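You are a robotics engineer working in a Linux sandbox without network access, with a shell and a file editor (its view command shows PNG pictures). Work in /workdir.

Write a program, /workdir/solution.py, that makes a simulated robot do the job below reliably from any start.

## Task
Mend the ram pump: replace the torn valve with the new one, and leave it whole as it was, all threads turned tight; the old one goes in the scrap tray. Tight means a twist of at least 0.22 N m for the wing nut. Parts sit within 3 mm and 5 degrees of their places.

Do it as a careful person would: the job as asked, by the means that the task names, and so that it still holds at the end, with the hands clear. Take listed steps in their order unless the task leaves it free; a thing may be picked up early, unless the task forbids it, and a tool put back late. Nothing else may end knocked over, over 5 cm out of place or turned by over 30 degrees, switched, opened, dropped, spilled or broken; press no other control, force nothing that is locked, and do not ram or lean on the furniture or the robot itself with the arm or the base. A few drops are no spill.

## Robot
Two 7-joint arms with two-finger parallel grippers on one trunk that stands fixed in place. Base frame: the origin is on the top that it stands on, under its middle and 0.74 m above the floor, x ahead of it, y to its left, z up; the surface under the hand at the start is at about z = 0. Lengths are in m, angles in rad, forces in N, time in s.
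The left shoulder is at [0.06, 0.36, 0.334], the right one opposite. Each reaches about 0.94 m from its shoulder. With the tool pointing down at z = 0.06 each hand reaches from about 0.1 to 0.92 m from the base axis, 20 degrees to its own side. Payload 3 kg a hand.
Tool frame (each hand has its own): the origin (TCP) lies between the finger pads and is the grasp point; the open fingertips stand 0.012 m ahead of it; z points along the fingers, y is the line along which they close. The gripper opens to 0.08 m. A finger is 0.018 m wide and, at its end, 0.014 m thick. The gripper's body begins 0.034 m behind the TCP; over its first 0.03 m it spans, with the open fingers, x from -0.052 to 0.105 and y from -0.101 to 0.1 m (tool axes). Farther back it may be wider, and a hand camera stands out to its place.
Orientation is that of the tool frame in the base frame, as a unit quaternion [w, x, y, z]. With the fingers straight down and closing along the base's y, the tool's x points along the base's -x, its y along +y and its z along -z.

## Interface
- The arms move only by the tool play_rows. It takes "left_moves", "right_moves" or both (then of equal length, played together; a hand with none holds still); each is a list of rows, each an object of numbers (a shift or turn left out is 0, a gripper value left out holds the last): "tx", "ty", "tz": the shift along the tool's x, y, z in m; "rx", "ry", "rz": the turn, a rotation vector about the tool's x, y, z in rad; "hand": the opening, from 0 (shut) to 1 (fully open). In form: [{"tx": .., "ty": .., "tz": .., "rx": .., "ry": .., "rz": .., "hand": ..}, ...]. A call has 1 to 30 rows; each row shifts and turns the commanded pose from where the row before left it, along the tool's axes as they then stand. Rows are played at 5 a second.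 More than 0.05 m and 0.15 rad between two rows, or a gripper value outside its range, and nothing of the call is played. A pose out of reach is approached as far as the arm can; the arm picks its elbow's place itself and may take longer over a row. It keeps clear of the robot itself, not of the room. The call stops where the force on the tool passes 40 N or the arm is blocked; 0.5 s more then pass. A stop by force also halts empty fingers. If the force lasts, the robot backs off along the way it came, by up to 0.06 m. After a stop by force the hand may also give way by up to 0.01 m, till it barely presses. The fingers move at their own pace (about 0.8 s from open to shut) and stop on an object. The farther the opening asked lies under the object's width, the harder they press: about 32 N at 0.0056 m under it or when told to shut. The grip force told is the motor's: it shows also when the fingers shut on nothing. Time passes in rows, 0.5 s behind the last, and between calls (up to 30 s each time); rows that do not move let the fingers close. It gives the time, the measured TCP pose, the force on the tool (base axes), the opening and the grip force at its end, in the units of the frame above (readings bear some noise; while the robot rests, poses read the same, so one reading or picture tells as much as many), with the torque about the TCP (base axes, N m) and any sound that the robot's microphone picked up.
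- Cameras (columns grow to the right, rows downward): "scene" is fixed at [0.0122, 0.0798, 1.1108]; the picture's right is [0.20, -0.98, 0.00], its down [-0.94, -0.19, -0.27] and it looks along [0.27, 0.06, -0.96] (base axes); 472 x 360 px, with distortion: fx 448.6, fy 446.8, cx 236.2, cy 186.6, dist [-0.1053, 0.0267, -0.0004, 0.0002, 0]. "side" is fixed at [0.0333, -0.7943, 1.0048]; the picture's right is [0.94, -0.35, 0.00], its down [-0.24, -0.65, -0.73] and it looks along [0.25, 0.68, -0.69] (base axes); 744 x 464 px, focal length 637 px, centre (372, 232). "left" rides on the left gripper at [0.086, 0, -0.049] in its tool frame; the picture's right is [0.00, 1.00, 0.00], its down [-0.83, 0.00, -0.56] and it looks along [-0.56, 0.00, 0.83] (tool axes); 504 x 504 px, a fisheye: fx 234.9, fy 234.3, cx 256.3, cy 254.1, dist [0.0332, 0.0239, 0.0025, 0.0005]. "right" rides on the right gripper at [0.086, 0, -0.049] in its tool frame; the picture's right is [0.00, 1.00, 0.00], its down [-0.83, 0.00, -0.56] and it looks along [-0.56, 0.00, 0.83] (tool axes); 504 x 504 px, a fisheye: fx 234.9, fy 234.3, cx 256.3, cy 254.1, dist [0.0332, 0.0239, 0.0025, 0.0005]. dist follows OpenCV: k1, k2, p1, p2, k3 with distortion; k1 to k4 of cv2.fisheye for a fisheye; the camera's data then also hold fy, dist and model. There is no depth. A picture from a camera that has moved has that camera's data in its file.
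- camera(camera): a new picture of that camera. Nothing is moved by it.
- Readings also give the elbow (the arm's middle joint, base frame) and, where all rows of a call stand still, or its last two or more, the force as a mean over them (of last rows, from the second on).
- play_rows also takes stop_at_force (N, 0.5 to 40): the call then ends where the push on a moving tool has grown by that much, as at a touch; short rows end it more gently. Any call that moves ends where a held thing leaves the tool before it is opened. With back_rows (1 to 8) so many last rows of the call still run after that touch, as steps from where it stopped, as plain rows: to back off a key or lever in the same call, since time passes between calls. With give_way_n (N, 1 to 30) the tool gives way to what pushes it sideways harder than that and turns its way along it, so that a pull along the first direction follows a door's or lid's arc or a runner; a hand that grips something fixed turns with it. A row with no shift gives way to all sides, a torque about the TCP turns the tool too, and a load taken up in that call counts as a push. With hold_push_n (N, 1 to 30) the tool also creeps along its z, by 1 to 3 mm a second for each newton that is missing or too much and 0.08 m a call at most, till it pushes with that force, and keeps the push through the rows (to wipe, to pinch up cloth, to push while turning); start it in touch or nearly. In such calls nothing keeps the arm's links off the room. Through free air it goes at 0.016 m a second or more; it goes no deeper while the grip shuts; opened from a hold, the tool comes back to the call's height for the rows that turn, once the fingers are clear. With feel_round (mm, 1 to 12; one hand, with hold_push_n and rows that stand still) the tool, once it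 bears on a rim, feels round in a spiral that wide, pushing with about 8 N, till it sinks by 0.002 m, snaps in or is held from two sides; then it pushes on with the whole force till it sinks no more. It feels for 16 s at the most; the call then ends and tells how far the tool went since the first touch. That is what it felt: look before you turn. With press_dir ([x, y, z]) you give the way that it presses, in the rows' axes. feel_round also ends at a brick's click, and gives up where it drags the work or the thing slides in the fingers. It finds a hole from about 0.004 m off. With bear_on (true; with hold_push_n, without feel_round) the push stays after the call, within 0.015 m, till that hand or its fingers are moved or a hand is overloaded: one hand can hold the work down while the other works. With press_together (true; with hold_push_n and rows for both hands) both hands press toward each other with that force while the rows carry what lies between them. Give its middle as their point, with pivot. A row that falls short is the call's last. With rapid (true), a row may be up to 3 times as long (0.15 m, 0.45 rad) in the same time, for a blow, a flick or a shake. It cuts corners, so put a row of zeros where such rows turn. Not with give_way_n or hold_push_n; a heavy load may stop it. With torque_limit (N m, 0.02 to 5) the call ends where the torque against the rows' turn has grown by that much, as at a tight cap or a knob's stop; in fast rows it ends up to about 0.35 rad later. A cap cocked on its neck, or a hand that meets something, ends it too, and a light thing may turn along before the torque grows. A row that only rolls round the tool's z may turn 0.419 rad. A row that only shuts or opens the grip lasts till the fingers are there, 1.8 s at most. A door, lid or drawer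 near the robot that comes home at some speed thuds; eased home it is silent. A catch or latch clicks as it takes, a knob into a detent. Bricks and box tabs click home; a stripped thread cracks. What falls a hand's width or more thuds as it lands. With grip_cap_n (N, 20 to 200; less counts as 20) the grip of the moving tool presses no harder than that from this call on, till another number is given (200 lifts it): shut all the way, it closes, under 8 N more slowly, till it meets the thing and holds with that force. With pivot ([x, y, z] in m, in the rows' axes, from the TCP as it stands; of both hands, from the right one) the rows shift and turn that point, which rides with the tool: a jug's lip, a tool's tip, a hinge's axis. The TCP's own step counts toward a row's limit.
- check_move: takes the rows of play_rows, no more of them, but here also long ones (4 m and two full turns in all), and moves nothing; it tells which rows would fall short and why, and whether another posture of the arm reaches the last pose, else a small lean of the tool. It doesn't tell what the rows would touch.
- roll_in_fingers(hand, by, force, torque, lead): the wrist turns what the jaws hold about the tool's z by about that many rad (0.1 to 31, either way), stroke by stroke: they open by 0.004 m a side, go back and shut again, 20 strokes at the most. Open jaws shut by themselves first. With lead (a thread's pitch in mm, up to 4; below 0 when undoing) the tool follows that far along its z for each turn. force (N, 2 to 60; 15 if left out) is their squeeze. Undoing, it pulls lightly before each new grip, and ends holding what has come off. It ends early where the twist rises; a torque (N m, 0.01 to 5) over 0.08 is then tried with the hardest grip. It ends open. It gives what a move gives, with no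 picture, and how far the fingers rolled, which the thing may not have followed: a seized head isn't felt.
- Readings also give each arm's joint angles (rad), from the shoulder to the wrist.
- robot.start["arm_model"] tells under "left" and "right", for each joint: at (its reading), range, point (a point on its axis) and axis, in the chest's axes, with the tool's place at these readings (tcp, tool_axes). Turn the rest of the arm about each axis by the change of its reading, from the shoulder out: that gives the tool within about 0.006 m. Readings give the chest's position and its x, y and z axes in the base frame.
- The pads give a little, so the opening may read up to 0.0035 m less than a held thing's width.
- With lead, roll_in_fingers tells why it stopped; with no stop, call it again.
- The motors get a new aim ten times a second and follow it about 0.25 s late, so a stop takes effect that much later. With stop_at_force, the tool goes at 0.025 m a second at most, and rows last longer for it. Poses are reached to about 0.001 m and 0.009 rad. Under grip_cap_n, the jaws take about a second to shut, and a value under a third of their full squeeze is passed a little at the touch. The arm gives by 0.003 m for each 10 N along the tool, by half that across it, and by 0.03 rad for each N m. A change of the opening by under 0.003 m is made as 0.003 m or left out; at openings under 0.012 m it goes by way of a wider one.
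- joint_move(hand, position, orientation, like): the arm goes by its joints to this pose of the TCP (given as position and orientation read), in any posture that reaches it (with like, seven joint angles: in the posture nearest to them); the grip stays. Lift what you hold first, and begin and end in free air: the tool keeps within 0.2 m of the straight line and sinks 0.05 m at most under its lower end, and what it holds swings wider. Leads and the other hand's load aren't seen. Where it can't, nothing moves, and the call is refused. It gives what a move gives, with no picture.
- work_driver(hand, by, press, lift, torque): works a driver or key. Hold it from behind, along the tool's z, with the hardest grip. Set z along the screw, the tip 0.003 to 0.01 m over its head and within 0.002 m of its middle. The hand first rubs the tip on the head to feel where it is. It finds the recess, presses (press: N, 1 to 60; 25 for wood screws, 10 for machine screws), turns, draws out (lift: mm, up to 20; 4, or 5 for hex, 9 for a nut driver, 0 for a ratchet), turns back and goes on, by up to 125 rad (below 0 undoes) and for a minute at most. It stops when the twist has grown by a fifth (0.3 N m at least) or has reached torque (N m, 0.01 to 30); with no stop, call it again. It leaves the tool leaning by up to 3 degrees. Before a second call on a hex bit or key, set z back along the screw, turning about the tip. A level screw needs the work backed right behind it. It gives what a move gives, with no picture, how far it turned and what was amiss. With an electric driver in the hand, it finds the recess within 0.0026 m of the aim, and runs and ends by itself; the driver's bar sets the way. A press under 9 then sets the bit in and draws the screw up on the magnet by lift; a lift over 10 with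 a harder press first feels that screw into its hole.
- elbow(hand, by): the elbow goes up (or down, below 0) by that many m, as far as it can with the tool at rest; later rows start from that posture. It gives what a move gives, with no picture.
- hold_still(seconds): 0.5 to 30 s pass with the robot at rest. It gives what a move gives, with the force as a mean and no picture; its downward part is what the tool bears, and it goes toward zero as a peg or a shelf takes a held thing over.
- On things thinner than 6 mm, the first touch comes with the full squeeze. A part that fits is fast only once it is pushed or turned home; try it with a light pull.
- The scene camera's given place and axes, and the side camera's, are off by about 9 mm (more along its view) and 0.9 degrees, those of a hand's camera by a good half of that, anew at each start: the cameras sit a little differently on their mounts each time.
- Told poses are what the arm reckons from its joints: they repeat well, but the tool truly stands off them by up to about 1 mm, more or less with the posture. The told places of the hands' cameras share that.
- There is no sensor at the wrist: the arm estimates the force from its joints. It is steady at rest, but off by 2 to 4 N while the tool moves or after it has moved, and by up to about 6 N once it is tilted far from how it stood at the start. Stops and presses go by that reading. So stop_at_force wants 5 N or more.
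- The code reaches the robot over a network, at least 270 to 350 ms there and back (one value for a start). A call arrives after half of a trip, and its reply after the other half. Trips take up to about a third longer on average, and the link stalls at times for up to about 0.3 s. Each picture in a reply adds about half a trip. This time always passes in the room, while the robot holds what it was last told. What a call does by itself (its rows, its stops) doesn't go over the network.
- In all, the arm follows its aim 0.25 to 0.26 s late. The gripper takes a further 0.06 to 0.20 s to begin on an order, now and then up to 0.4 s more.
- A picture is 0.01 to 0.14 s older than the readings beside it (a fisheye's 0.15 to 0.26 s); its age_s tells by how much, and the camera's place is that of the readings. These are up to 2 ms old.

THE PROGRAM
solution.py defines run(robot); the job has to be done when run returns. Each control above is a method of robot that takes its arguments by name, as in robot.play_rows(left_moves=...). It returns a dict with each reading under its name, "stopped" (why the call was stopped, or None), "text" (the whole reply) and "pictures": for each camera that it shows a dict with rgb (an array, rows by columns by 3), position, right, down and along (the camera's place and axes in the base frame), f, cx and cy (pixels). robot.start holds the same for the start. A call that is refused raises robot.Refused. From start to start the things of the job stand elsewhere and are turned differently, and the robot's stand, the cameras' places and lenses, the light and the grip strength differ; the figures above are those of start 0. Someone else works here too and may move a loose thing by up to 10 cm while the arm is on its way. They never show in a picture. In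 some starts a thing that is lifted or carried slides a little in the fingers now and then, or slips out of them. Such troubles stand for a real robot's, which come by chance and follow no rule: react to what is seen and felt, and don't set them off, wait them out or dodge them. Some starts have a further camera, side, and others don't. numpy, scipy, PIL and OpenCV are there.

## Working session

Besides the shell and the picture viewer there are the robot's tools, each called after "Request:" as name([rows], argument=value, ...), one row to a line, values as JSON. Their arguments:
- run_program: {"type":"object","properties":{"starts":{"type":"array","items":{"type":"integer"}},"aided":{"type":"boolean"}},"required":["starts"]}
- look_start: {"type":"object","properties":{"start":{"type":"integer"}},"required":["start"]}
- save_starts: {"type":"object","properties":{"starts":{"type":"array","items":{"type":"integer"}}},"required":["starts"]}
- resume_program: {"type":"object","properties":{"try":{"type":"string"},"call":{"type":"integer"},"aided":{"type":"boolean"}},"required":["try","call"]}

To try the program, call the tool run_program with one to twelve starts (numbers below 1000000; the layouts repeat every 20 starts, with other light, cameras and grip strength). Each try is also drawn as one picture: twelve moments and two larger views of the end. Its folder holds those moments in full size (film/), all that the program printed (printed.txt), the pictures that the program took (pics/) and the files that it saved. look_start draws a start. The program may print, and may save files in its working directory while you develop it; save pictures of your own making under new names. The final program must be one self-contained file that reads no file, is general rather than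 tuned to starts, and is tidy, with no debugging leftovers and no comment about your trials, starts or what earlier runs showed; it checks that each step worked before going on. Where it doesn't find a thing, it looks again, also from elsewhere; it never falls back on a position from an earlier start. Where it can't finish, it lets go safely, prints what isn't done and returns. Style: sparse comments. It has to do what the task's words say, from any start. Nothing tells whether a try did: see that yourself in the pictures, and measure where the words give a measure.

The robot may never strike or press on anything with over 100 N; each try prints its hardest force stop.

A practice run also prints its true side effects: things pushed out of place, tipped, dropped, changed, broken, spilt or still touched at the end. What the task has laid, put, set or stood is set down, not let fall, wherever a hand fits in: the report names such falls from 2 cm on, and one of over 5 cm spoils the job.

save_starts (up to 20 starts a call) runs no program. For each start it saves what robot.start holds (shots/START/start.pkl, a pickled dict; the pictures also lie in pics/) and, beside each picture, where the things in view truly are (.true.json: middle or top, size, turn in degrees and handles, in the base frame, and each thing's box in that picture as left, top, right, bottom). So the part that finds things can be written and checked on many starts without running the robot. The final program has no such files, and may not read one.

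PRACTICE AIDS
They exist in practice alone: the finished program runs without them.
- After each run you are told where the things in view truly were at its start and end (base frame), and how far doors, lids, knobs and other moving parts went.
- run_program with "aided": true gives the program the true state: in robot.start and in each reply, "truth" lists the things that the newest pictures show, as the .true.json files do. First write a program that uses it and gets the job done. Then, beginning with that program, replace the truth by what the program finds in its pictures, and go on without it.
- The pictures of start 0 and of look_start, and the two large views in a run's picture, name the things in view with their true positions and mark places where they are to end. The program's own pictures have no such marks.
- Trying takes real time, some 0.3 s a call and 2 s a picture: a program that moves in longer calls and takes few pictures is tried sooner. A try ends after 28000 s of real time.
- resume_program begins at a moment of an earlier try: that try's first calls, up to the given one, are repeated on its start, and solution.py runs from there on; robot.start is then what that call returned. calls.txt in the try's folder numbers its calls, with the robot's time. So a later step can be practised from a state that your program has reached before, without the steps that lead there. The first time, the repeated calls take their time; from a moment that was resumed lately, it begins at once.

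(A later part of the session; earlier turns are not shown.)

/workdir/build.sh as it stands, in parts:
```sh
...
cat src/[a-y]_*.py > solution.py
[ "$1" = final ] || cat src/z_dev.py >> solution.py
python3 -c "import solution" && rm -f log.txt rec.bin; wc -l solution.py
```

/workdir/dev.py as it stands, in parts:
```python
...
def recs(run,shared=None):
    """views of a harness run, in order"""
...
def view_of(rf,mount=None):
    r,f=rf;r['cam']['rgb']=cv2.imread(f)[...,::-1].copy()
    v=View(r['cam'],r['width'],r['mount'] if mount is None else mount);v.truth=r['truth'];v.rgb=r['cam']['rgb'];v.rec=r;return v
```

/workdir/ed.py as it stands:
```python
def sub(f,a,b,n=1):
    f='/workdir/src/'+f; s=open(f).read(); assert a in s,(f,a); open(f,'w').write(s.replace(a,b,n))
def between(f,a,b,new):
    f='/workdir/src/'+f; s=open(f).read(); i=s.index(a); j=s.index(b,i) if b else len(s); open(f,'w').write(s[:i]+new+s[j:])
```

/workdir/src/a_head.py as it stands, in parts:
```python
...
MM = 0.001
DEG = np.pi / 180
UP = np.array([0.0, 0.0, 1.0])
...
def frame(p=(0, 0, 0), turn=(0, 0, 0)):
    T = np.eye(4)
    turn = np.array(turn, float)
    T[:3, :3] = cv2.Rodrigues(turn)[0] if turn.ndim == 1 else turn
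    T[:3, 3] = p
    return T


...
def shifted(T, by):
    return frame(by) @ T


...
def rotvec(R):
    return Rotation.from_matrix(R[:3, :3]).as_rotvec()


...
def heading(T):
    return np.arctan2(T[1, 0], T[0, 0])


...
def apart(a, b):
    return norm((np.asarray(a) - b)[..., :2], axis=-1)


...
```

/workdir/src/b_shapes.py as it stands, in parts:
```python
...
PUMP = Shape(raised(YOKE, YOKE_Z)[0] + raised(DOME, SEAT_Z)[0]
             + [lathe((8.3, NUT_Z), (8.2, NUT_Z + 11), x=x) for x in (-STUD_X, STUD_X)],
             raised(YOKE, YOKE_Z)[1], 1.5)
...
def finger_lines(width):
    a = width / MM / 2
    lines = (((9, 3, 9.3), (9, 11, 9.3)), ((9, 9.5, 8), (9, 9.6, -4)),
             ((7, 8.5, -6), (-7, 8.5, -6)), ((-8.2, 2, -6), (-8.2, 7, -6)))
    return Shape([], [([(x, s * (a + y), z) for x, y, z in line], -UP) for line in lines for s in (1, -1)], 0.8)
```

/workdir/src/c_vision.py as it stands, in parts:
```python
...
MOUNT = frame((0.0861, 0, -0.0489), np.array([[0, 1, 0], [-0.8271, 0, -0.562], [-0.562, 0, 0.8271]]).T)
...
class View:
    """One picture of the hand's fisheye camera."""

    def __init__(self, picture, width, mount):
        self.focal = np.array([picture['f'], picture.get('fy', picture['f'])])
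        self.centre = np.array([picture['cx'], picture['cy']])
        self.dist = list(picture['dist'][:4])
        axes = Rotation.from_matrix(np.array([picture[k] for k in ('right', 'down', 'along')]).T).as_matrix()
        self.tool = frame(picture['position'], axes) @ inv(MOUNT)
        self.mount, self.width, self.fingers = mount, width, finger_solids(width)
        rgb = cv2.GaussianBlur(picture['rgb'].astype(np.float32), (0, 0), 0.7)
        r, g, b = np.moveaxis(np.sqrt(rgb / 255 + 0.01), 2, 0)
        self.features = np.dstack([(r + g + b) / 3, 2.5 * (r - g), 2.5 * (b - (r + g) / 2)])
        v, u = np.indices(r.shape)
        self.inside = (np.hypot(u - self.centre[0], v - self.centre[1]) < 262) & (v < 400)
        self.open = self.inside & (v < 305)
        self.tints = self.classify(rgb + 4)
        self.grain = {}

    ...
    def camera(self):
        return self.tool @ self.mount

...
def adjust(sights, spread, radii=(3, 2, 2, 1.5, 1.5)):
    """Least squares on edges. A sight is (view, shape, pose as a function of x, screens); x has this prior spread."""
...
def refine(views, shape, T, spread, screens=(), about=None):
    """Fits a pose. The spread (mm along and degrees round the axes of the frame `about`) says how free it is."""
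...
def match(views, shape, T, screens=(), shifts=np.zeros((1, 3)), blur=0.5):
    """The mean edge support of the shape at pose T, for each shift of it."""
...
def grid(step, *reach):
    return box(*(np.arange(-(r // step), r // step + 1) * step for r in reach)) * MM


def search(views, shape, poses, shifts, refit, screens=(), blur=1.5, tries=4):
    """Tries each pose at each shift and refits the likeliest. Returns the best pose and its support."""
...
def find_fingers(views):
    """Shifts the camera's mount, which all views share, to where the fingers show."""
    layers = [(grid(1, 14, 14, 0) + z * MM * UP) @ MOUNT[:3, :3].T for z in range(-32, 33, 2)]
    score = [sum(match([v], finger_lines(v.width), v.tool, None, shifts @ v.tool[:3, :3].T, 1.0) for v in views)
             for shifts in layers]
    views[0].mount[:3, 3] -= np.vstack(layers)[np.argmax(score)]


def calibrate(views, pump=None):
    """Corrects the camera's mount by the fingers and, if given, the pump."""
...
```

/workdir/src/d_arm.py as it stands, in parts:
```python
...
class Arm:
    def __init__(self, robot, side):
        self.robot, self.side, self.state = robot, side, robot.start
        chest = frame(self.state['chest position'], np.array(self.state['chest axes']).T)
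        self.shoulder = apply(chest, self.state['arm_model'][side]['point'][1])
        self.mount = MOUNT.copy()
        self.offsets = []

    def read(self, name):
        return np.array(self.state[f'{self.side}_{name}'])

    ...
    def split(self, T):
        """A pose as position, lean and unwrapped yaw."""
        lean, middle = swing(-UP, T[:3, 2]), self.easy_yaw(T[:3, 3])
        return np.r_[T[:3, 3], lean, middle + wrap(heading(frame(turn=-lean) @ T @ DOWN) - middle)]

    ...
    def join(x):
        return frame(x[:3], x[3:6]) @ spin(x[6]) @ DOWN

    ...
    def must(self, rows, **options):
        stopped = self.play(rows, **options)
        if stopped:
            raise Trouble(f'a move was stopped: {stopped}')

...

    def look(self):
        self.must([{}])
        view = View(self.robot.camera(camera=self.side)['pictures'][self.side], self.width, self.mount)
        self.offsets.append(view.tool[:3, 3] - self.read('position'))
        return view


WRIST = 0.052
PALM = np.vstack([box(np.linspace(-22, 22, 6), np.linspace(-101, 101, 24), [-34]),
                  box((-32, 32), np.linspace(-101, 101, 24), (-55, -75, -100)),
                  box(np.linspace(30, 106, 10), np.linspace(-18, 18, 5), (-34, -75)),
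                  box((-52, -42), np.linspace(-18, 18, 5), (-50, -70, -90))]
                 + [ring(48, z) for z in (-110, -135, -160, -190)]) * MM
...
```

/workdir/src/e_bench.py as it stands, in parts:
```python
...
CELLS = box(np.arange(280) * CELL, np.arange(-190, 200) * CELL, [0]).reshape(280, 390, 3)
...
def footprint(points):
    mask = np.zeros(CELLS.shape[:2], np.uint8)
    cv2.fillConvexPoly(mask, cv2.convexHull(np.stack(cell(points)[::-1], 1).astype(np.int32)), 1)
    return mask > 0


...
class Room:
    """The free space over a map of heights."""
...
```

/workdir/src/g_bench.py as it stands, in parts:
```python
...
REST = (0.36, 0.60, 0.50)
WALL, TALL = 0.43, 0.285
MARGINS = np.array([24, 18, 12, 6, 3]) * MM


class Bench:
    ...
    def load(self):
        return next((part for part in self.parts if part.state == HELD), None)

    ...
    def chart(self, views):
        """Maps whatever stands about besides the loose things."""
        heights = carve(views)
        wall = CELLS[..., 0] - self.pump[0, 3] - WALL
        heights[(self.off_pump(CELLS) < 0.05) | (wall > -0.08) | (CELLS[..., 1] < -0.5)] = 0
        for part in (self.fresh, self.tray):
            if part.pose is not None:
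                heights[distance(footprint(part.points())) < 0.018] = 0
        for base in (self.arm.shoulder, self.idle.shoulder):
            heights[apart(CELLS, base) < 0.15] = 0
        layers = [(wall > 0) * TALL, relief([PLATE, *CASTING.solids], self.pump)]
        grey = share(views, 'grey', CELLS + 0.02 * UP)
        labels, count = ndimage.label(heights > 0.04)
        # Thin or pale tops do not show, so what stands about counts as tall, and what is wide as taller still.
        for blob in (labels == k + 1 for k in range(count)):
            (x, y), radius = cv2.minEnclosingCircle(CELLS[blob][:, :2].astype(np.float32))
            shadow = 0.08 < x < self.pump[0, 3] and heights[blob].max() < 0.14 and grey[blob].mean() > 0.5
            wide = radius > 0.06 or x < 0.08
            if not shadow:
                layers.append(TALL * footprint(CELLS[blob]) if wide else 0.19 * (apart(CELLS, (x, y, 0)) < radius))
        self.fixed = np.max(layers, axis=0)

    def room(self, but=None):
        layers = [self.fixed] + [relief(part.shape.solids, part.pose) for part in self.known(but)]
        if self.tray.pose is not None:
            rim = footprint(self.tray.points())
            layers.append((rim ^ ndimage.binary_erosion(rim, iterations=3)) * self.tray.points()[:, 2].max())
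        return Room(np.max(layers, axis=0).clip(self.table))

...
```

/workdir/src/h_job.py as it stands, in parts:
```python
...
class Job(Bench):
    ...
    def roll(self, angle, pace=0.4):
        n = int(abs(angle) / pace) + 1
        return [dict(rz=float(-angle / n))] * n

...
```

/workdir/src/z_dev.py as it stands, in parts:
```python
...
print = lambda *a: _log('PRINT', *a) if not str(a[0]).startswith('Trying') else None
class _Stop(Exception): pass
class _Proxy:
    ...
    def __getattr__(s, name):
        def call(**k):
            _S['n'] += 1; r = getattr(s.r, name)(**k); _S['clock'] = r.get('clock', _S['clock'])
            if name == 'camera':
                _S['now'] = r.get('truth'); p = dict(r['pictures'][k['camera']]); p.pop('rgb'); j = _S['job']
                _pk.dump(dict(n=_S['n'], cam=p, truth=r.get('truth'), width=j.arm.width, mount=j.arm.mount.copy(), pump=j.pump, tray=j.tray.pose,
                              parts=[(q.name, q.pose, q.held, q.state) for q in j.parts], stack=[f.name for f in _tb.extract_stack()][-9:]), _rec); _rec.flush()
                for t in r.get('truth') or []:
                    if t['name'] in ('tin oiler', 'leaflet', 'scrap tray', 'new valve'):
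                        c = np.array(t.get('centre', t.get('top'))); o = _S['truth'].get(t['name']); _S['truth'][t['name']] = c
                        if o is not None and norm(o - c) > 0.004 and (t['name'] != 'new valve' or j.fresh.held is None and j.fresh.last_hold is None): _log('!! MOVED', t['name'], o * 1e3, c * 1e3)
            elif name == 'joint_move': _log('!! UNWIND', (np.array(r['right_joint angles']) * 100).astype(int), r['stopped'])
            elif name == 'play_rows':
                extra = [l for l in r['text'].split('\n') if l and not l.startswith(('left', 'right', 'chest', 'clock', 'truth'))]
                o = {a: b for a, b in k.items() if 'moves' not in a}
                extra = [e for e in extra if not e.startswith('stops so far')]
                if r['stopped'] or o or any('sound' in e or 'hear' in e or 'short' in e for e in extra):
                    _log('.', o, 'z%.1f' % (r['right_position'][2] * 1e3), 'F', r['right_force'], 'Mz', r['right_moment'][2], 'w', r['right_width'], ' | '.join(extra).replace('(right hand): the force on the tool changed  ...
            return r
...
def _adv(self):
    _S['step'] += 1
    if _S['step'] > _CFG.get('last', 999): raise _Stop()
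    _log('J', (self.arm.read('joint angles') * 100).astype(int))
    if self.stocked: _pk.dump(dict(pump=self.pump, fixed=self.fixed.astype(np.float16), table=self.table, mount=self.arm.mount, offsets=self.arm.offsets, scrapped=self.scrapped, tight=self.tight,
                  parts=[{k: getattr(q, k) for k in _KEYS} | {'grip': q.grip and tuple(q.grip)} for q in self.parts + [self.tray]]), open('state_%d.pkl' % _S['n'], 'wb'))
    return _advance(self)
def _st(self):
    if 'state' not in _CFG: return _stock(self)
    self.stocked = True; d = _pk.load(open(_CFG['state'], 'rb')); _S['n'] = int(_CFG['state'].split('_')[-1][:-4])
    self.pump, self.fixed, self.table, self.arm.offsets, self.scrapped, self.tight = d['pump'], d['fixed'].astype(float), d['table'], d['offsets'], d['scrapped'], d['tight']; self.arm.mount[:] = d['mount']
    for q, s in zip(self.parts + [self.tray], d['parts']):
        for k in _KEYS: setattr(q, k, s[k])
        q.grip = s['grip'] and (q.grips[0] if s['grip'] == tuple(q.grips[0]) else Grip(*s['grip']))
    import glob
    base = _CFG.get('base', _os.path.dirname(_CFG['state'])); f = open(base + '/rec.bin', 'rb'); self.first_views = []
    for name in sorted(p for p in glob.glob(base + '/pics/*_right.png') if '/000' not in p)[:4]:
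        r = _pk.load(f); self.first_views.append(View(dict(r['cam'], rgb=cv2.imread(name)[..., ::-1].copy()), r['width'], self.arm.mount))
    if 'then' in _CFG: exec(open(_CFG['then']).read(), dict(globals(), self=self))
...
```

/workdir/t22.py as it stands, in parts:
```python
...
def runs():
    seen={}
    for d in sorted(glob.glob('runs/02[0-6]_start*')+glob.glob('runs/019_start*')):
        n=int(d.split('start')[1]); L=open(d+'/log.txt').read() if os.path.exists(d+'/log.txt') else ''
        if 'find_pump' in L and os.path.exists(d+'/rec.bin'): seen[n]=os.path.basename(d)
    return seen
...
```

```bash
cd /workdir && cat > t24.py <<'EOF'
from t22 import *
def cal(views,pump,st,sz,radii,sr=DEG):
    mount=views[0].mount
    def seen(view,T): return lambda x: view.tool@inv(frame(x[:3],x[3:6]))@inv(view.tool)@T(x)
    def body(x): return pump@frame(x[6:9],x[9]*UP)
    sights=[(v,finger_lines(v.width),seen(v,lambda x,v=v:v.tool),None) for v in views]+[(v,PUMP,seen(v,body),()) for v in views]
    x=adjust(sights,np.array([st]*3+[sr]*3+[4*MM,4*MM,sz]+[3*DEG]),radii)
    mount[:]=frame(x[:3],x[3:6])@mount
    return body(x)
RR=runs()
for n in (131,129,128,2,11,6):
    R=recs(RR[n]); m=MOUNT.copy(); V=[view_of(r,m) for r in R[:9]]; p=R[9][0]['pump']; t0=time.time()
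    def q(): return '%s %s'%(MOUNT[:3,:3].T@(m-MOUNT)[:3,3]*1e3,' '.join('%.0f'%(100*match([v],finger_lines(v.width),v.tool,None)[0]) for v in V))
    find_fingers(V[:4]); calibrate(V[:4]); print(n,q())
    close=V[-4:-1]; spot=np.r_[p[:2,3]+[.004,-.003],0]
    pump,_=search(close,PUMP,[frame(spot,a*UP) for a in np.arange(0,180,4)*DEG],grid(2,16,16,0),lambda T:refine(close,PUMP,T,(4,4,3,0,0,3)),blur=3,tries=2)
    print('   ',pump[:3,3]*1e3)
    pump=cal(V,pump,.02*MM,4*MM,(5,4,3,3,2,2)); print('   ',q(),pump[:3,3]*1e3,'%.3f'%match(V,PUMP,pump)[0],rotvec(m@inv(MOUNT))/DEG); m0=m.copy()
    p1=cal(V,pump,1*MM,4*MM,(2,2,1.5,1.5,1.5)); print('   ',q(),p1[:3,3]*1e3,'%.3f'%match(V,PUMP,p1)[0],rotvec(m@inv(MOUNT))/DEG)
    m[:]=shifted(m0,[0,0,pump[2,3]]); pump[2,3]=0
    p1=cal(V,pump,1*MM,.01*MM,(2,2,1.5,1.5,1.5)); print(' z0',q(),p1[:3,3]*1e3,'%.3f'%match(V,PUMP,p1)[0],rotvec(m@inv(MOUNT))/DEG)
EOF
time python3 t24.py
```

```text
131 [  0.99  -3.39 -13.25] 77 77 68 74 76 69 77 76 72
    [370.37 169.67  -0.51]
    [  1.24  -2.26 -13.78] 78 78 69 75 77 70 77 77 74 [370.47 169.3   -2.24] 0.590 [ 0.24  0.64 -0.01]
    [  1.61  -3.18 -14.75] 68 68 60 66 68 68 77 74 64 [370.37 169.22  -2.72] 0.617 [0.33 0.43 0.01]
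 z0 [  1.98  -2.79 -19.56] 5 -5 5 -3 -2 8 8 0 -2 [370.31 169.48  -0.  ] 0.648 [0.39 0.08 0.03]
129 [ -0.84   3.69 -14.24] 73 73 64 64 72 73 68 74 78
    [269.85  69.68  -2.34]
    [ -1.61   2.67 -13.84] 73 72 66 65 73 73 69 74 78 [269.61  69.61  -1.39] 0.650 [-0.51 -0.56 -0.12]
    [ -1.86   2.48 -14.03] 73 72 65 64 73 74 70 75 78 [269.65  69.64  -1.44] 0.651 [-0.55 -0.61 -0.15]
 z0 [ -2.09   2.56 -13.91] 74 73 64 64 73 74 71 75 78 [269.7   69.54  -0.  ] 0.641 [-0.58 -0.71 -0.24]
128 [ 4.71 -1.24 -1.15] 77 80 68 74 77 66 78 82 78
    [371.15 119.77   0.15]
    [ 4.36 -1.73 -0.92] 77 80 69 74 77 66 78 82 78 [371.12 119.8    0.82] 0.668 [-0.18 -0.31 -0.12]
    [ 4.23 -1.69 -0.91] 77 80 69 74 77 66 78 83 78 [371.14 119.8    0.86] 0.668 [-0.21 -0.31 -0.13]
 z0 [ 4.25 -1.72 -1.  ] 76 79 68 74 77 66 77 82 78 [371.14 119.85   0.  ] 0.664 [-0.21 -0.24 -0.12]
2 [ 3.78 -1.71 -5.34] 75 81 70 74 75 59 70 81 79
    [371.14  69.97   0.65]
    [ 1.8  -1.53 -5.48] 72 77 69 72 73 58 72 79 76 [370.99  69.55   0.5 ] 0.664 [-0.68  0.12 -0.84]
    [ 1.28 -1.55 -5.51] 75 81 72 75 75 62 76 83 79 [371.05  69.53   0.5 ] 0.663 [-0.78  0.11 -0.9 ]
 z0 [ 1.29 -1.57 -5.55] 75 81 72 75 75 62 76 82 79 [371.05  69.55   0.  ] 0.663 [-0.78  0.15 -0.89]
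11 [-2.94 -0.42  2.44] 79 78 77 77 78 65 75 79 80
    [370.   169.44  -0.73]
    [-2.5  -0.54  2.5 ] 78 77 76 76 77 65 75 79 79 [370.02 169.44  -0.5 ] 0.656 [ 0.07 -0.08  0.25]
    [-2.3  -0.46  2.55] 78 77 77 76 78 65 75 79 79 [370.   169.45  -0.44] 0.657 [ 0.11 -0.07  0.27]
 z0 [-2.29 -0.44  2.58] 79 76 77 76 78 66 75 79 79 [370.   169.43  -0.  ] 0.655 [ 0.11 -0.1   0.27]
6 [-2.93  0.51  7.48] 77 77 71 73 74 64 75 77 77
    [370.33 120.2   -1.8 ]
    [-2.34 -0.34  7.93] 77 76 70 73 74 65 76 77 77 [370.37 120.08  -0.47] 0.663 [ 0.   -0.59  0.39]
    [-2.08 -0.29  7.94] 77 77 71 73 74 66 77 78 77 [370.36 120.09  -0.42] 0.664 [ 0.06 -0.59  0.44]
 z0 [-2.1  -0.29  7.97] 77 77 71 73 74 66 77 78 77 [370.37 120.06  -0.  ] 0.662 [ 0.05 -0.63  0.43]
real	0m27.328s
user	0m27.062s
sys	0m0.223s
```

```bash
cd /workdir && python3 - <<'EOF'
import pickle,glob,numpy as np
np.set_printoptions(precision=2,suppress=True,linewidth=200)
for s in (120,128,129,131):
    f=sorted(glob.glob(f'runs/026_start{s}/state_*.pkl'),key=lambda f:int(f.split('_')[-1][:-4]))[0]
    d=pickle.load(open(f,'rb')); o=np.array(d['offsets'])*1e3; print(s,o[:9].T)
EOF
cat > t25.py <<'EOF'
from t24 import *
EOF
sed -i 's/^for n in (131,129,128,2,11,6):/for n in (131,129,128,2,11,6) if __name__=="__main__" else ():/' t24.py
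cat > t25.py <<'EOF'
from t24 import *
for n in (131,129,11):
    R=recs(RR[n]); m=MOUNT.copy(); V=[view_of(r,m) for r in R[:9]]; p=R[9][0]['pump']; f0=V[0].focal.copy(); print(n,V[0].dist,[round(v.width*1e3,1) for v in V])
    def q(): return '%s %.2f'%(MOUNT[:3,:3].T@(m-MOUNT)[:3,3]*1e3,np.mean([match([v],finger_lines(v.width),v.tool,None)[0] for v in V]))
    for k in (.94,.96,.97,.98,.99,1,1.01):
        m[:]=MOUNT
        for v in V: v.focal=f0*k
        find_fingers(V[:4]); calibrate(V[:4]); close=V[-4:-1]; spot=np.r_[p[:2,3],0]
        pump,_=search(close,PUMP,[frame(spot,heading(p)*UP)],grid(2,4,4,0),lambda T:refine(close,PUMP,T,(4,4,3,0,0,3)),blur=3,tries=2)
        pump=cal(V,pump,.02*MM,4*MM,(5,4,3,3,2,2)); p1=cal(V,pump,1*MM,4*MM,(2,2,1.5,1.5,1.5)); print('   ',k,q(),p1[:3,3]*1e3,'%.3f'%match(V,PUMP,p1)[0],rotvec(m@inv(MOUNT))/DEG)
EOF
python3 t25.py
```

```text
120 [[-0.32 -0.34 -0.29 -0.58 -0.67 -0.29 -0.07 -0.21  0.09]
 [-0.24 -0.11 -0.37 -0.55 -0.09 -0.12 -0.33 -0.06 -0.44]
 [-0.14  0.02 -0.06 -0.27 -0.14 -0.14  0.    0.12  0.01]]
128 [[ 0.63  0.52  0.22  0.53  0.22  0.11  0.29  0.63  0.42]
 [-0.07 -0.24 -0.1  -0.43 -0.55 -0.41 -0.14 -0.06  0.  ]
 [-0.07  0.   -0.06 -0.26 -0.02 -0.14 -0.1  -0.09 -0.04]]
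129 [[ 1.69  1.11 -1.99 -1.79 -1.77 -1.76 -0.64  1.51  1.63]
 [-0.44 -0.04 -0.2   0.05 -0.88 -0.68  1.2  -0.28 -0.09]
 [-2.35 -2.1  -2.48 -2.2  -2.34 -2.25 -2.42 -1.92 -2.18]]
131 [[ 4.17  3.98 -3.76 -3.32 -3.64 -4.05  0.    3.99  3.9 ]
 [ 0.68  0.34  0.89  1.05  0.17  0.28  4.08  0.17  0.44]
 [-5.36 -5.24 -5.29 -5.25 -5.42 -5.3  -5.57 -5.34 -5.46]]
131 [np.float64(0.0332), np.float64(0.0239), np.float64(0.0025), np.float64(0.0005)] [79.9, 79.9, 79.9, 79.9, 79.9, 40.0, 20.0, 60.1, 79.9]
    0.94 [ 1.23 -4.3  -5.72] 0.74 [370.41 169.49   0.28] 0.569 [ 0.28 -0.47 -0.08]
    0.96 [ 1.68 -3.82 -8.53] 0.74 [370.42 169.45  -0.51] 0.587 [ 0.33 -0.15  0.12]
    0.97 [ 1.37 -3.56 -9.92] 0.74 [370.4  169.42  -0.87] 0.600 [ 0.29  0.01 -0.02]
    0.98 [  1.48  -3.33 -11.31] 0.74 [370.4  169.4   -1.23] 0.615 [0.31 0.15 0.02]
    0.99 [  1.58  -3.18 -12.9 ] 0.73 [370.39 169.29  -1.93] 0.620 [0.32 0.3  0.04]
    1 [  1.6   -3.15 -14.72] 0.69 [370.38 169.23  -2.72] 0.617 [0.32 0.44 0.02]
    1.01 [  1.11  -2.34 -15.59] 0.74 [370.44 169.23  -2.73] 0.577 [ 0.28  0.73 -0.18]
129 [np.float64(0.0332), np.float64(0.0239), np.float64(0.0025), np.float64(0.0005)] [80.0, 80.0, 80.0, 80.0, 80.0, 40.0, 20.1, 60.1, 80.0]
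    0.94 [-2.88  0.67 -5.7 ] 0.71 [269.74  69.67   1.49] 0.561 [-0.68 -1.81 -0.65]
    0.96 [-0.74  1.31 -8.42] 0.71 [269.66  69.51   0.77] 0.606 [-0.43 -1.42  0.36]
    0.97 [-0.99  1.6  -9.79] 0.71 [269.66  69.59   0.34] 0.623 [-0.44 -1.22  0.23]
    0.98 [ -1.34   1.89 -11.16] 0.72 [269.66  69.63  -0.13] 0.639 [-0.48 -1.03  0.07]
    0.99 [ -1.6    2.21 -12.58] 0.72 [269.65  69.66  -0.77] 0.650 [-0.52 -0.81 -0.03]
    1 [ -1.87   2.48 -14.03] 0.72 [269.64  69.64  -1.45] 0.651 [-0.56 -0.61 -0.16]
    1.01 [ -2.22   2.73 -15.42] 0.71 [269.63  69.66  -1.99] 0.641 [-0.6  -0.44 -0.31]
11 [np.float64(0.0332), np.float64(0.0239), np.float64(0.0025), np.float64(0.0005)] [80.0, 80.0, 80.0, 80.0, 80.0, 40.0, 20.0, 60.0, 80.0]
    0.94 [-1.94 -2.18  9.97] 0.72 [370.02 169.65   1.95] 0.568 [ 0.19 -1.27  0.44]
    0.96 [-2.21 -1.54  7.52] 0.74 [370.01 169.59   1.24] 0.601 [ 0.14 -0.83  0.3 ]
    0.97 [-2.41 -1.27  6.25] 0.75 [370.01 169.54   0.78] 0.612 [ 0.1  -0.63  0.22]
    0.98 [-2.34 -0.98  5.03] 0.75 [370.   169.53   0.41] 0.625 [ 0.11 -0.43  0.24]
    0.99 [-2.34 -0.71  3.81] 0.76 [370.   169.5    0.06] 0.645 [ 0.1  -0.25  0.26]
    1 [-2.3  -0.47  2.55] 0.76 [370.   169.46  -0.44] 0.657 [ 0.11 -0.07  0.27]
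    1.01 [-2.41 -0.24  1.26] 0.76 [369.98 169.37  -1.01] 0.648 [0.08 0.11 0.23]
```

Request:
save_starts(starts=[129,131,140,141,142,143,144,145,146,147,148,149,150,151,152,153])

```text
shots/129: start.pkl, pics/000_scene.true.json, pics/000_right.true.json, pics/000_left.true.json, pics/000_side.true.json
shots/131: start.pkl, pics/000_scene.true.json, pics/000_right.true.json, pics/000_left.true.json, pics/000_side.true.json
shots/140: start.pkl, pics/000_scene.true.json, pics/000_right.true.json, pics/000_left.true.json, pics/000_side.true.json
shots/141: start.pkl, pics/000_scene.true.json, pics/000_right.true.json, pics/000_left.true.json, pics/000_side.true.json
shots/142: start.pkl, pics/000_scene.true.json, pics/000_right.true.json, pics/000_left.true.json, pics/000_side.true.json
shots/143: start.pkl, pics/000_scene.true.json, pics/000_right.true.json, pics/000_left.true.json, pics/000_side.true.json
shots/144: start.pkl, pics/000_scene.true.json, pics/000_right.true.json, pics/000_left.true.json, pics/000_side.true.json
shots/145: start.pkl, pics/000_scene.true.json, pics/000_right.true.json, pics/000_left.true.json, pics/000_side.true.json
shots/146: start.pkl, pics/000_scene.true.json, pics/000_right.true.json, pics/000_left.true.json, pics/000_side.true.json
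shots/147: start.pkl, pics/000_scene.true.json, pics/000_right.true.json, pics/000_left.true.json, pics/000_side.true.json
shots/148: start.pkl, pics/000_scene.true.json, pics/000_right.true.json, pics/000_left.true.json, pics/000_side.true.json
shots/149: start.pkl, pics/000_scene.true.json, pics/000_right.true.json, pics/000_left.true.json, pics/000_side.true.json
shots/150: start.pkl, pics/000_scene.true.json, pics/000_right.true.json, pics/000_left.true.json, pics/000_side.true.json
shots/151: start.pkl, pics/000_scene.true.json, pics/000_right.true.json, pics/000_left.true.json, pics/000_side.true.json
shots/152: start.pkl, pics/000_scene.true.json, pics/000_right.true.json, pics/000_left.true.json, pics/000_side.true.json
shots/153: start.pkl, pics/000_scene.true.json, pics/000_right.true.json, pics/000_left.true.json, pics/000_side.true.json
```

```bash
cd /workdir && cat > t26.py <<'EOF'
from dev import *
import os
np.set_printoptions(precision=2,suppress=True,linewidth=200)
for n in sorted(map(int,os.listdir('shots'))):
    s=pickle.load(open(f'shots/{n}/start.pkl','rb')); p=s['pictures']['right']
    T=frame(s['right_position'],Rotation.from_quat(np.roll(s['right_orientation'],-1)).as_matrix())
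    C=frame(p['position'],Rotation.from_matrix(np.array([p[k] for k in ('right','down','along')]).T).as_matrix())
    M=inv(T)@C; print(n,(M-MOUNT)[:3,3]*1e3,rotvec(M@inv(MOUNT))/DEG,p['f'],p['cx'],p['cy'],np.array(p['dist'][:2]),p['rgb'].shape,np.array(s['chest position'])*1e3, p['position'] if n==0 else '')
EOF
python3 t26.py
```

```text
0 [0.2 0.  0.2] [-0.05  0.02  0.01] 234.9 256.3 254.1 [0.03 0.02] (504, 504, 3) [  0.    0.  333.9] [ 0.32 -0.05  0.51]
1 [ 0.2 -0.5  0.1] [ 0.02 -0.01  0.03] 234.9 256.3 254.1 [0.03 0.02] (504, 504, 3) [ -0.    0.1 334. ] 
2 [-0.9  -0.27  0.03] [ 0.03 -0.    0.02] 234.9 256.3 254.1 [0.03 0.02] (504, 504, 3) [  0.   -0.  334.1] 
3 [-0.4  -0.37  0.2 ] [ 0.03  0.05 -0.08] 234.9 256.3 254.1 [0.03 0.02] (504, 504, 3) [ -0.   -0.  334.1] 
4 [-0.7  -0.17  0.  ] [-0.04 -0.03 -0.12] 234.9 256.3 254.1 [0.03 0.02] (504, 504, 3) [ -0.1  -0.  333.8] 
5 [-0.5  0.6  0.1] [0.03 0.   0.09] 234.9 256.3 254.1 [0.03 0.02] (504, 504, 3) [  0.   -0.1 333.9] 
6 [-0.2  0.2  0.1] [ 0.04 -0.05  0.01] 234.9 256.3 254.1 [0.03 0.02] (504, 504, 3) [ -0.   0. 334.] 
7 [ 0.3 -0.4  0.2] [-0.03  0.   -0.06] 234.9 256.3 254.1 [0.03 0.02] (504, 504, 3) [  0.   -0.1 334. ] 
8 [-0.3  0.3  0.2] [-0.01 -0.08  0.01] 234.9 256.3 254.1 [0.03 0.02] (504, 504, 3) [  0.   -0.2 334.2] 
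9 [-0.4   0.6  -0.17] [ 0.08  0.02 -0.05] 234.9 256.3 254.1 [0.03 0.02] (504, 504, 3) [  0.1   0.1 334.3] 
10 [-0.5   0.13  0.1 ] [ 0.   -0.02 -0.09] 234.9 256.3 254.1 [0.03 0.02] (504, 504, 3) [  0.   -0.  334.2] 
11 [-0.4 -0.3  0.3] [ 0.06  0.03 -0.01] 234.9 256.3 254.1 [0.03 0.02] (504, 504, 3) [ -0.1  -0.1 334. ] 
12 [-0.9   0.5  -0.17] [-0.    0.07  0.08] 234.9 256.3 254.1 [0.03 0.02] (504, 504, 3) [ -0.1  -0.1 333.9] 
13 [ 0.  -0.4  0.1] [-0.12  0.01 -0.  ] 234.9 256.3 254.1 [0.03 0.02] (504, 504, 3) [  0.   0. 334.] 
14 [ 0.6  0.5 -0. ] [-0.05 -0.11  0.07] 234.9 256.3 254.1 [0.03 0.02] (504, 504, 3) [ -0.    0.1 334. ] 
15 [-0.6 -0.1 -0.1] [-0.02 -0.07  0.05] 234.9 256.3 254.1 [0.03 0.02] (504, 504, 3) [ -0.    0.1 333.9] 
16 [0.1 0.5 0. ] [0.02 0.01 0.05] 234.9 256.3 254.1 [0.03 0.02] (504, 504, 3) [  0.2   0.1 333.9] 
17 [-0.2   0.43  0.1 ] [-0.02 -0.    0.02] 234.9 256.3 254.1 [0.03 0.02] (504, 504, 3) [ -0.   0. 334.] 
18 [-0.7  0.2  0.2] [0.03 0.02 0.03] 234.9 256.3 254.1 [0.03 0.02] (504, 504, 3) [ -0.1   0.1 334. ] 
19 [0.3 0.2 0.4] [-0.07 -0.    0.  ] 234.9 256.3 254.1 [0.03 0.02] (504, 504, 3) [  0.1   0.1 334. ] 
129 [-1.1  -0.32  2.  ] [-0.09 -0.08 -0.02] 234.9 256.3 254.1 [0.03 0.02] (504, 504, 3) [ -0.   -0.  333.9] 
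131 [-3.9   0.45  5.6 ] [ 0.03  0.02 -0.14] 234.9 256.3 254.1 [0.03 0.02] (504, 504, 3) [ -0.  -0. 334.] 
140 [ 0.3 -0.1  0.1] [-0.04  0.01  0.08] 234.9 256.3 254.1 [0.03 0.02] (504, 504, 3) [  0.1   0.2 334. ] 
141 [-0.4  0.1  0.2] [-0.13 -0.04  0.01] 234.9 256.3 254.1 [0.03 0.02] (504, 504, 3) [ -0.    0.1 333.9] 
142 [-0.3  0.4  0.1] [ 0.07  0.01 -0.01] 234.9 256.3 254.1 [0.03 0.02] (504, 504, 3) [ -0.   -0.1 334.1] 
143 [-0.3   0.46  0.3 ] [-0.05 -0.05 -0.08] 234.9 256.3 254.1 [0.03 0.02] (504, 504, 3) [  0.1   0.  334.2] 
144 [0.1 0.4 0. ] [-0.07 -0.01  0.02] 234.9 256.3 254.1 [0.03 0.02] (504, 504, 3) [ -0.1   0.1 334. ] 
145 [0.2  0.08 0.2 ] [-0.03  0.05 -0.06] 234.9 256.3 254.1 [0.03 0.02] (504, 504, 3) [  0.1  -0.  334. ] 
146 [0.1 0.2 0.3] [ 0.04 -0.07 -0.06] 234.9 256.3 254.1 [0.03 0.02] (504, 504, 3) [ -0.1   0.2 334.1] 
147 [-0.1  0.   0.1] [0.06 0.   0.02] 234.9 256.3 254.1 [0.03 0.02] (504, 504, 3) [  0.    0.1 334.1] 
148 [-0.2  0.3  0. ] [ 0.06 -0.05  0.05] 234.9 256.3 254.1 [0.03 0.02] (504, 504, 3) [ -0.1  -0.  333.8] 
149 [-0.7 -0.1  0.2] [-0.   -0.1  -0.03] 234.9 256.3 254.1 [0.03 0.02] (504, 504, 3) [  0.1  -0.  333.9] 
150 [ 0.   0.7 -0.1] [-0.01 -0.07 -0.06] 234.9 256.3 254.1 [0.03 0.02] (504, 504, 3) [  0.3  -0.1 334. ] 
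151 [ 0.2  -0.17 -0.1 ] [-0.03 -0.07 -0.12] 234.9 256.3 254.1 [0.03 0.02] (504, 504, 3) [  0.1  -0.  334. ] 
152 [-0.5  0.2  0. ] [-0.12 -0.   -0.1 ] 234.9 256.3 254.1 [0.03 0.02] (504, 504, 3) [  0.1  -0.1 333.8] 
153 [-0.4   0.03  0.2 ] [-0.04 -0.01 -0.11] 234.9 256.3 254.1 [0.03 0.02] (504, 504, 3) [ -0.    0.1 333.9] 
```

```bash
cd /workdir && python3 - <<'EOF'
from ed import *
between('c_vision.py','    def __init__(self, picture','        self.mount, self.width','''    def __init__(self, picture, tool, width, mount):
        self.focal = np.array([picture['f'], picture.get('fy', picture['f'])])
        self.centre = np.array([picture['cx'], picture['cy']])
        self.dist, self.tool = list(picture['dist'][:4]), tool
''')
between('d_arm.py','    def look(self):','\n\nWRIST','''    def look(self):
        """The camera's told place is steadier than the hand's, so the hand's pose is reckoned from it."""
        self.must([{}])
        picture = self.robot.camera(camera=self.side)['pictures'][self.side]
        place, axes = np.array(picture['position']), np.array([picture[k] for k in ('right', 'down', 'along')]).T
        turn = Rotation.from_matrix(axes @ MOUNT[:3, :3].T).as_matrix()
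        self.levers = np.vstack([self.levers, np.c_[turn, np.eye(3), place - self.read('position')]])
        lever = np.linalg.lstsq(self.levers[:, :6], self.levers[:, 6], rcond=None)[0][:3]
        tool = frame(place - turn @ lever, turn)
        self.offsets.append(tool[:3, 3] - self.read('position'))
        return View(picture, tool, self.width, self.mount)
''')
sub('d_arm.py','        self.offsets = []\n','        self.levers, self.offsets = np.eye(3, 7, 3), []\n')
sub('z_dev.py',"offsets=self.arm.offsets,","offsets=self.arm.offsets, levers=self.arm.levers,")
sub('z_dev.py',"self.arm.mount[:] = d['mount']\n","self.arm.mount[:] = d['mount']\n    self.arm.levers = d.get('levers', np.vstack([np.eye(3, 7, 3), 99 * np.c_[np.eye(3, 6), MOUNT[:3, 3]]]))\n")
sub('z_dev.py',"View(dict(r['cam'], rgb=cv2.imread(name)[..., ::-1].copy()), r['width'], self.arm.mount)","View(dict(r['cam'], rgb=cv2.imread(name)[..., ::-1].copy()), _tool_of(r), r['width'], self.arm.mount)")
sub('z_dev.py',"class _Stop(","""def _tool_of(r):
    p = r['cam']; R = Rotation.from_matrix(np.array([p[k] for k in ('right', 'down', 'along')]).T @ MOUNT[:3, :3].T).as_matrix()
    return frame(p['position'] - R @ (r['lever'] if r.get('lever') is not None else MOUNT[:3, 3]), R)
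class _Stop(""")
sub('z_dev.py',"_pk.dump(dict(n=_S['n'], cam=p,","_pk.dump(dict(lever=np.linalg.lstsq(j.arm.levers[:, :6], j.arm.levers[:, 6], rcond=None)[0][:3] if len(j.arm.levers) > 3 else None, n=_S['n'], cam=p,")
sub('g_bench.py','''            wide = radius > 0.06 or x < 0.08
            if not shadow:
                layers.append(TALL * footprint(CELLS[blob]) if wide else 0.19 * (apart(CELLS, (x, y, 0)) < radius))
''','''            if x < 0.08:
                layers.append(TRUNK * footprint(CELLS[blob]))
            elif not shadow:
                layers.append(TALL * footprint(CELLS[blob]) if radius > 0.06 else 0.19 * (apart(CELLS, (x, y, 0)) < radius))
''')
sub('g_bench.py',"shadow = 0.08 < x < self.pump[0, 3]","shadow = x < self.pump[0, 3]")
sub('g_bench.py',"WALL, TALL = 0.43, 0.285\n","WALL, TALL = 0.43, 0.285\nTRUNK = 0.14  # higher up, the arm itself keeps clear of the trunk\n")
s=open('dev.py').read()
s=s.replace("v=View(r['cam'],r['width'],r['mount'] if mount is None else mount)","v=View(r['cam'],tool_of(r),r['width'],r['mount'] if mount is None else mount)")
s+='''def tool_of(r):
    p=r['cam']; R=Rotation.from_matrix(np.array([p[k] for k in ('right','down','along')]).T@MOUNT[:3,:3].T).as_matrix()
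    return frame(p['position']-R@(r['lever'] if r.get('lever') is not None else MOUNT[:3,3]),R)
'''
open('dev.py','w').write(s)
EOF
grep -v "close_on\|is_free\| J \|stop_at_force\|see_nut h\|choose None" runs/026_start131/log.txt | cut -c1-175 | sed -n '55,150p'
```

```text
 519  740   confirm wing nut q0.61 TRUE-est [ 0.9 -0.2  3.3] tilt 90/89
 528  753   check_hold held(7.3 -0.1 10.7 lean -89.0 0.8) q-0.11 alt 0.16 held(-7.7 0.1 30.6 lean -41.0 1.0) CROOKED w25.9 TRUE-est [-4.2  3.7  3.7] tilt 90/89
 528  753  > park wing nut
 529  753   choose [ 474.5 -199.3   15.6    0.    -0.     0.    30. ] open 49 db 8.5
 535  762   check_hold held(7.3 -0.1 10.7 lean -89.0 0.8) q-0.10 alt 0.17 held(-0.3 -1.1 24.8 lean -40.7 1.0) CROOKED w25.9 TRUE-est [-2.2  4.1  3.9] tilt 90/89
 539  770  park None
 539  770  > hunt wing nut
 555  789   locate True q0.63 at (466.4 -199.9 4.6 y123 t90.5) TRUE-est [0.8 0.2 3.5] tilt 90/90
 555  789  hunt (466.4 -199.9 4.6 y123 t90.5) astray TRUE-est [0.8 0.2 3.5] tilt 90/90
 555  789  > pick_up wing nut
 556  789   choose [ 472.  -195.7   14.6    0.    -0.     0.    30. ] open 49 db 3.9
 562  805   confirm wing nut q0.60 TRUE-est [ 1.  -0.1  3.5] tilt 90/90
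 565  808   confirm wing nut q0.59 TRUE-est [ 0.9 -0.2  3.5] tilt 90/90
 574  821   check_hold held(7.0 -0.3 9.7 lean -90.3 2.5) q-0.02 alt 0.16 held(-2.7 -0.5 25.6 lean -42.1 2.6) CROOKED w25.8 TRUE-est [-3.2  4.5  3.4] tilt 90/91
 574  821  > park wing nut
 575  821   choose [ 486.2 -200.9   14.7    0.     0.    -0.   135. ] open 49 db 8.3
 581  832   check_hold held(7.0 -0.3 9.7 lean -90.3 2.5) q-0.01 alt 0.25 held(-6.1 3.2 25.2 lean -41.9 2.4) CROOKED w25.8 TRUE-est [-8.7 -3.8  3.4] tilt 90/90
 585  841  park None
 585  841  > hunt wing nut
 601  859   locate True q0.61 at (483.1 -209.2 4.6 y-129 t91.3) TRUE-est [0.1 0.6 3.6] tilt 90/91
 601  859  hunt (483.1 -209.2 4.6 y-129 t91.3) astray TRUE-est [0.1 0.6 3.6] tilt 90/91
 601  859  > pick_up wing nut
 602  859   choose [ 472.5 -203.4   14.6    0.    -0.     0.    75. ] open 40 db 3.9
 608  875   confirm wing nut q0.68 TRUE-est [0.3 0.3 3.6] tilt 90/91
 611  877   confirm wing nut q0.69 TRUE-est [0.3 0.1 3.6] tilt 90/91
 617  888   check_hold held(2.6 -6.4 10.0 lean -93.1 66.1) q0.15 alt 0.27 held(-7.4 -6.1 23.3 lean -76.3 66.3) CROOKED w10.9 TRUE-est [-2.1 -2.1  4.4] tilt 89/91
 617  888  > park wing nut
 618  888   choose [ 485.4 -192.    15.     0.     0.    -0.   135. ] open 40 db 8.3
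 624  897   check_hold held(2.6 -6.4 10.0 lean -93.1 66.1) q0.15 alt 0.32 held(-7.5 -4.0 22.2 lean -68.3 65.9) CROOKED w10.8 TRUE-est [-1.6 -3.8  4. ] tilt 89/91
 628  906  park None
 628  906  > hunt wing nut
 645  925   locate True q0.62 at (487.3 -188.7 4.3 y-45 t91.2) TRUE-est [0.2 0.1 4. ] tilt 90/91
 645  925  hunt (487.3 -188.7 4.3 y-45 t91.2) astray TRUE-est [0.2 0.1 4. ] tilt 90/91
 645  925  > pick_up wing nut
 646  925   choose [ 476.7 -195.1   14.6    0.     0.    -0.   105. ] open 42 db 3.9
 652  941   confirm wing nut q0.65 TRUE-est [ 0.3 -0.1  4. ] tilt 90/91
 655  944   confirm wing nut q0.66 TRUE-est [0.4 0.1 4. ] tilt 90/91
 661  954   check_hold held(-3.8 -6.1 10.0 lean 92.4 60.5) q0.05 alt 0.25 held(-7.5 -6.2 11.5 lean 140.0 60.4) CROOKED w10.6 TRUE-est [-2.5  3.   4.1] tilt 90/91
 661  954  > park wing nut
 662  954   choose [ 486.3 -189.2   15.1    0.     0.    -0.   105. ] open 42 db 8.3
 668  963   check_hold held(-3.8 -6.1 10.0 lean 92.4 60.5) q0.08 alt 0.25 held(-7.5 -6.0 11.3 lean 139.9 60.4) CROOKED w10.6 TRUE-est [-2.5  3.4  3.9] tilt 90/91
 672  971  park None
 672  971  > hunt wing nut
 689  992   locate True q0.64 at (490.8 -186.1 4.7 y-74 t91.2) TRUE-est [ 0.4 -0.1  3.5] tilt 90/91
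 689  992  hunt (490.8 -186.1 4.7 y-74 t91.2) astray TRUE-est [ 0.4 -0.1  3.5] tilt 90/91
 689  992  > pick_up wing nut
 690  992   choose [ 480.6 -188.9   14.6    0.     0.    -0.   105. ] open 31 db 3.9
 696 1008   confirm wing nut q0.69 TRUE-est [ 0.4 -0.1  3.5] tilt 90/91
 699 1011   confirm wing nut q0.71 TRUE-est [ 0.5 -0.   3.5] tilt 90/91
 705 1021   check_hold held(0.2 -7.0 9.9 lean 155.7 88.7) q0.18 alt 0.34 held(-2.8 -6.7 11.3 lean 159.0 88.7) CROOKED w10.6 TRUE-est [-1.1 -0.2  3.7] tilt 89/91
 705 1021  > park wing nut
 706 1021   choose [ 484.7 -200.7   14.9    0.    -0.     0.    30. ] open 31 db 8.3
 712 1031   check_hold held(0.2 -7.0 9.9 lean 155.7 88.7) q0.34 alt 0.35 held(-2.5 -10.3 9.7 lean 149.9 88.7) CROOKED w10.6 TRUE-est [4.6 0.3 3.8] tilt 90/92
 716 1039  park None
 716 1039  > hunt wing nut
 732 1058   locate True q0.64 at (492.0 -207.9 4.3 y-151 t89.6) TRUE-est [0.1 0.7 3.6] tilt 90/90
 732 1058  hunt (492.0 -207.9 4.3 y-151 t89.6) astray TRUE-est [0.1 0.7 3.6] tilt 90/90
 732 1058  > pick_up wing nut
 733 1058   choose [ 486.5 -202.3   14.6    0.     0.    -0.   105. ] open 50 db 3.9
 739 1073   confirm wing nut q0.62 TRUE-est [0.2 0.5 3.6] tilt 90/90
 742 1076   confirm wing nut q0.61 TRUE-est [0.4 0.3 3.6] tilt 90/90
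 749 1087   check_hold held(6.7 -1.7 10.4 lean -89.7 14.4) q0.13 alt 0.26 held(-2.6 -2.0 15.5 lean -89.4 14.4) CROOKED w18.1 TRUE-est [-2.7  0.7  3.9] tilt 91/90
 749 1087  > park wing nut
 750 1087   choose [ 477.6 -199.9   15.4    0.    -0.     0.    60. ] open 50 db 8.4
 756 1096   check_hold held(6.7 -1.7 10.4 lean -89.7 14.4) q0.11 alt 0.19 held(1.4 -4.0 8.1 lean -137.4 14.4) CROOKED w18.1 TRUE-est [1.  2.4 3.9] tilt 91/90
 760 1104  park None
 760 1104  > hunt wing nut
 776 1124   locate True q0.64 at (481.0 -205.9 4.2 y-175 t89.8) TRUE-est [-0.1  0.4  3.7] tilt 90/90
 776 1124  hunt (481.0 -205.9 4.2 y-175 t89.8) astray TRUE-est [-0.1  0.4  3.7] tilt 90/90
 776 1124  > pick_up wing nut
 777 1124   choose [ 483.6 -197.1   14.6    0.     0.    -0.   120. ] open 49 db 3.9
 783 1138   confirm wing nut q0.58 TRUE-est [0.  0.8 3.7] tilt 90/90
 786 1141   confirm wing nut q0.61 TRUE-est [0.2 0.7 3.7] tilt 90/90
 792 1151   !! TROUBLE in check_hold : the wing nut is not in the hand | q0.61 tool (483.3 -197.5 39.3 y-60 t179.6) w 0.0102 [  63   36  -21  252   30   26 -197]
 792 1151  > recover 
 794 1154  > hunt wing nut
 810 1173   locate True q0.56 at (491.6 -183.4 -3.3 y84 t0.3) TRUE-est [0.3 0.5 3.8] tilt 0/0
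 810 1173  hunt (491.7 -183.5 -3.4 y84 t0.0) astray TRUE-est [0.3 0.5 3.9] tilt 0/0
 811 1173  choose [ 491.7 -183.5   11.6    0.     0.    -0.   173.9] open 56 db 0.4
 811 1173  > take_off yoke
 822 1198   check_hold held(0.2 0.6 13.7 lean 0.7 0.1) q0.73 alt 0.75 held(-1.0 -0.9 14.0 lean 0.7 -0.0) ok w29.8 TRUE-est [1.4 1.  3.4] tilt 0/0
 822 1198  > park yoke
 823 1198   choose [ 647.4 -224.3   27.1   -7.5   13.     0.    30. ] open 50 db 2.6
 828 1211   check_hold held(-0.2 0.6 13.7 lean 0.9 0.1) q0.65 alt 0.66 held(-2.2 -2.6 14.6 lean 0.6 0.1) ok w29.8 TRUE-est [ 3.8 -1.5  3. ] tilt 15/14
 834 1220   confirm yoke q0.73 TRUE-est [1.5 0.7 3.4] tilt 0/0
 834 1220  park (646.5 -228.7 -3.4 y-150 t0.0)
 834 1220  > take_off air dome
 850 1243   check_hold held(1.5 0.7 92.2 lean -0.3 -0.1) q0.63 alt 0.63 held(0.2 1.4 92.3 lean 0.0 -0.1) ok w57.0 TRUE-est [0.  1.2 3.4] tilt 0/0
 850 1243  > park air dome
 851 1243   choose [240.2 -43.9  88.8   0.3  -0.1   0.  105. ] open 80 db 0.8
 855 1251   . {} z130.5 F [1.7, 0.9, -0.5] Mz -0.07 w 0.0174 stopped in row 1 (right hand): the held thing left the tool
 855 1251   !! TROUBLE in park : a move was stopped: stopped in row 1 (right hand): the held thing left the tool; the commanded pose is now the measured one | q0.63 tool (240.
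 855 1251  > recover 
 857 1254  > hunt air dome
 873 1274   locate True q0.61 at (238.1 -42.9 -3.3 y2 t0.2) TRUE-est [-0.3  1.   3.3] tilt 0/0
 873 1274  hunt (238.3 -43.0 -3.4 y2 t0.0) astray TRUE-est [-0.3  1.   3.4] tilt 0/0
```

```bash
cd /workdir && python3 - <<'EOF'
from ed import *
sub('g_bench.py',"        return Room(np.max(layers, axis=0).clip(self.table))","        heights = np.max(layers, axis=0)\n        return Room(np.where(heights > 0, heights, self.table))")
EOF
grep -v "close_on\|is_free\| J \|see_nut h\|choose None" runs/026_start131/log.txt | cut -c1-220 | sed -n '/pick_up yoke/,$p' | grep -B8 -A6 "40 N\|passed\|force on the tool p" | head -40; grep -c "" runs/026_start131/log.txt;  grep "!!" runs/026_start131/log.txt | tail -8 | cut -c1-220
```

```text
1070 1545  > pick_up yoke
1070 1545   > drag yoke
1071 1545    choose [ 646.5 -228.7   18.6    0.    -0.     0.    90. ] open 0 db -0.6
1077 1559    . {'stop_at_force': 6} z21.9 F [1.7, 0.1, -0.3] Mz -0.11 w 0.0 stopped in row 15 TOUCH
1078 1562    . {'hold_push_n': 7, 'press_dir': [np.float64(-0.0), np.float64(-0.0), np.float64(1.0)]} z21.7 F [3.2, -0.7, 0.2] Mz -0.03 w 0.0 stopped in row 10 (right hand): the force on the tool passed its limit at 40 N
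1080 1565  > hunt yoke
1096 1584   locate False q0.40 at (685.4 -218.7 -3.3 y30 t0.6) TRUE-est [-15.4  -8.3   3.3] tilt 0/1
1126 1630   locate True q0.68 at (669.5 -228.4 -3.3 y30 t0.6) TRUE-est [0.5 1.4 3.3] tilt 0/1
1126 1630  hunt (669.5 -228.3 -3.4 y30 t0.0) astray TRUE-est [0.5 1.3 3.4] tilt 0/0
1128 1640  !! UNWIND [ 42 -56  12 228   6 141  51] None
1144 1660  seen_on_pump True q0.66
1541
 375  528   !! TROUBLE in see_nut : a wing nut is not on its stud | q0.39 tool (370.1 114.5 211.3 y-168 t179.7) w 0.0564 [ 60  20  39 214 -10  81  86]
 413  578   !! TROUBLE in see_nut : a wing nut is not on its stud | q0.04 tool (370.6 114.4 210.8 y-168 t179.6) w 0.0563 [ 59  20  40 214 -10  81  85]
 446  630   !! UNWIND [ 42 -56  12 228   6 141  51] None
 792 1151   !! TROUBLE in check_hold : the wing nut is not in the hand | q0.61 tool (483.3 -197.5 39.3 y-60 t179.6) w 0.0102 [  63   36  -21  252   30   26 -197]
 855 1251   !! TROUBLE in park : a move was stopped: stopped in row 1 (right hand): the held thing left the tool; the commanded pose is now the measured one | q0.63 tool (240.9 -43.4 124.9 y-75 t179.5) w 0.0174 [109 -11 
 944 1372   !! TROUBLE in pick_up : a move was stopped: stopped in row 1 (right hand): the held thing left the tool; the commanded pose is now the measured one | q0.87 tool (473.5 162.0 20.3 y-180 t150.0) w 0.0102 [ 95 1
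 978 1417   !! TROUBLE in pick_up : a move was stopped: stopped in row 2 (right hand): the held thing left the tool; the commanded pose is now the measured one | q0.81 tool (406.6 -252.3 21.0 y-120 t179.9) w 0.0102 [  52
1128 1640  !! UNWIND [ 42 -56  12 228   6 141  51] None
```

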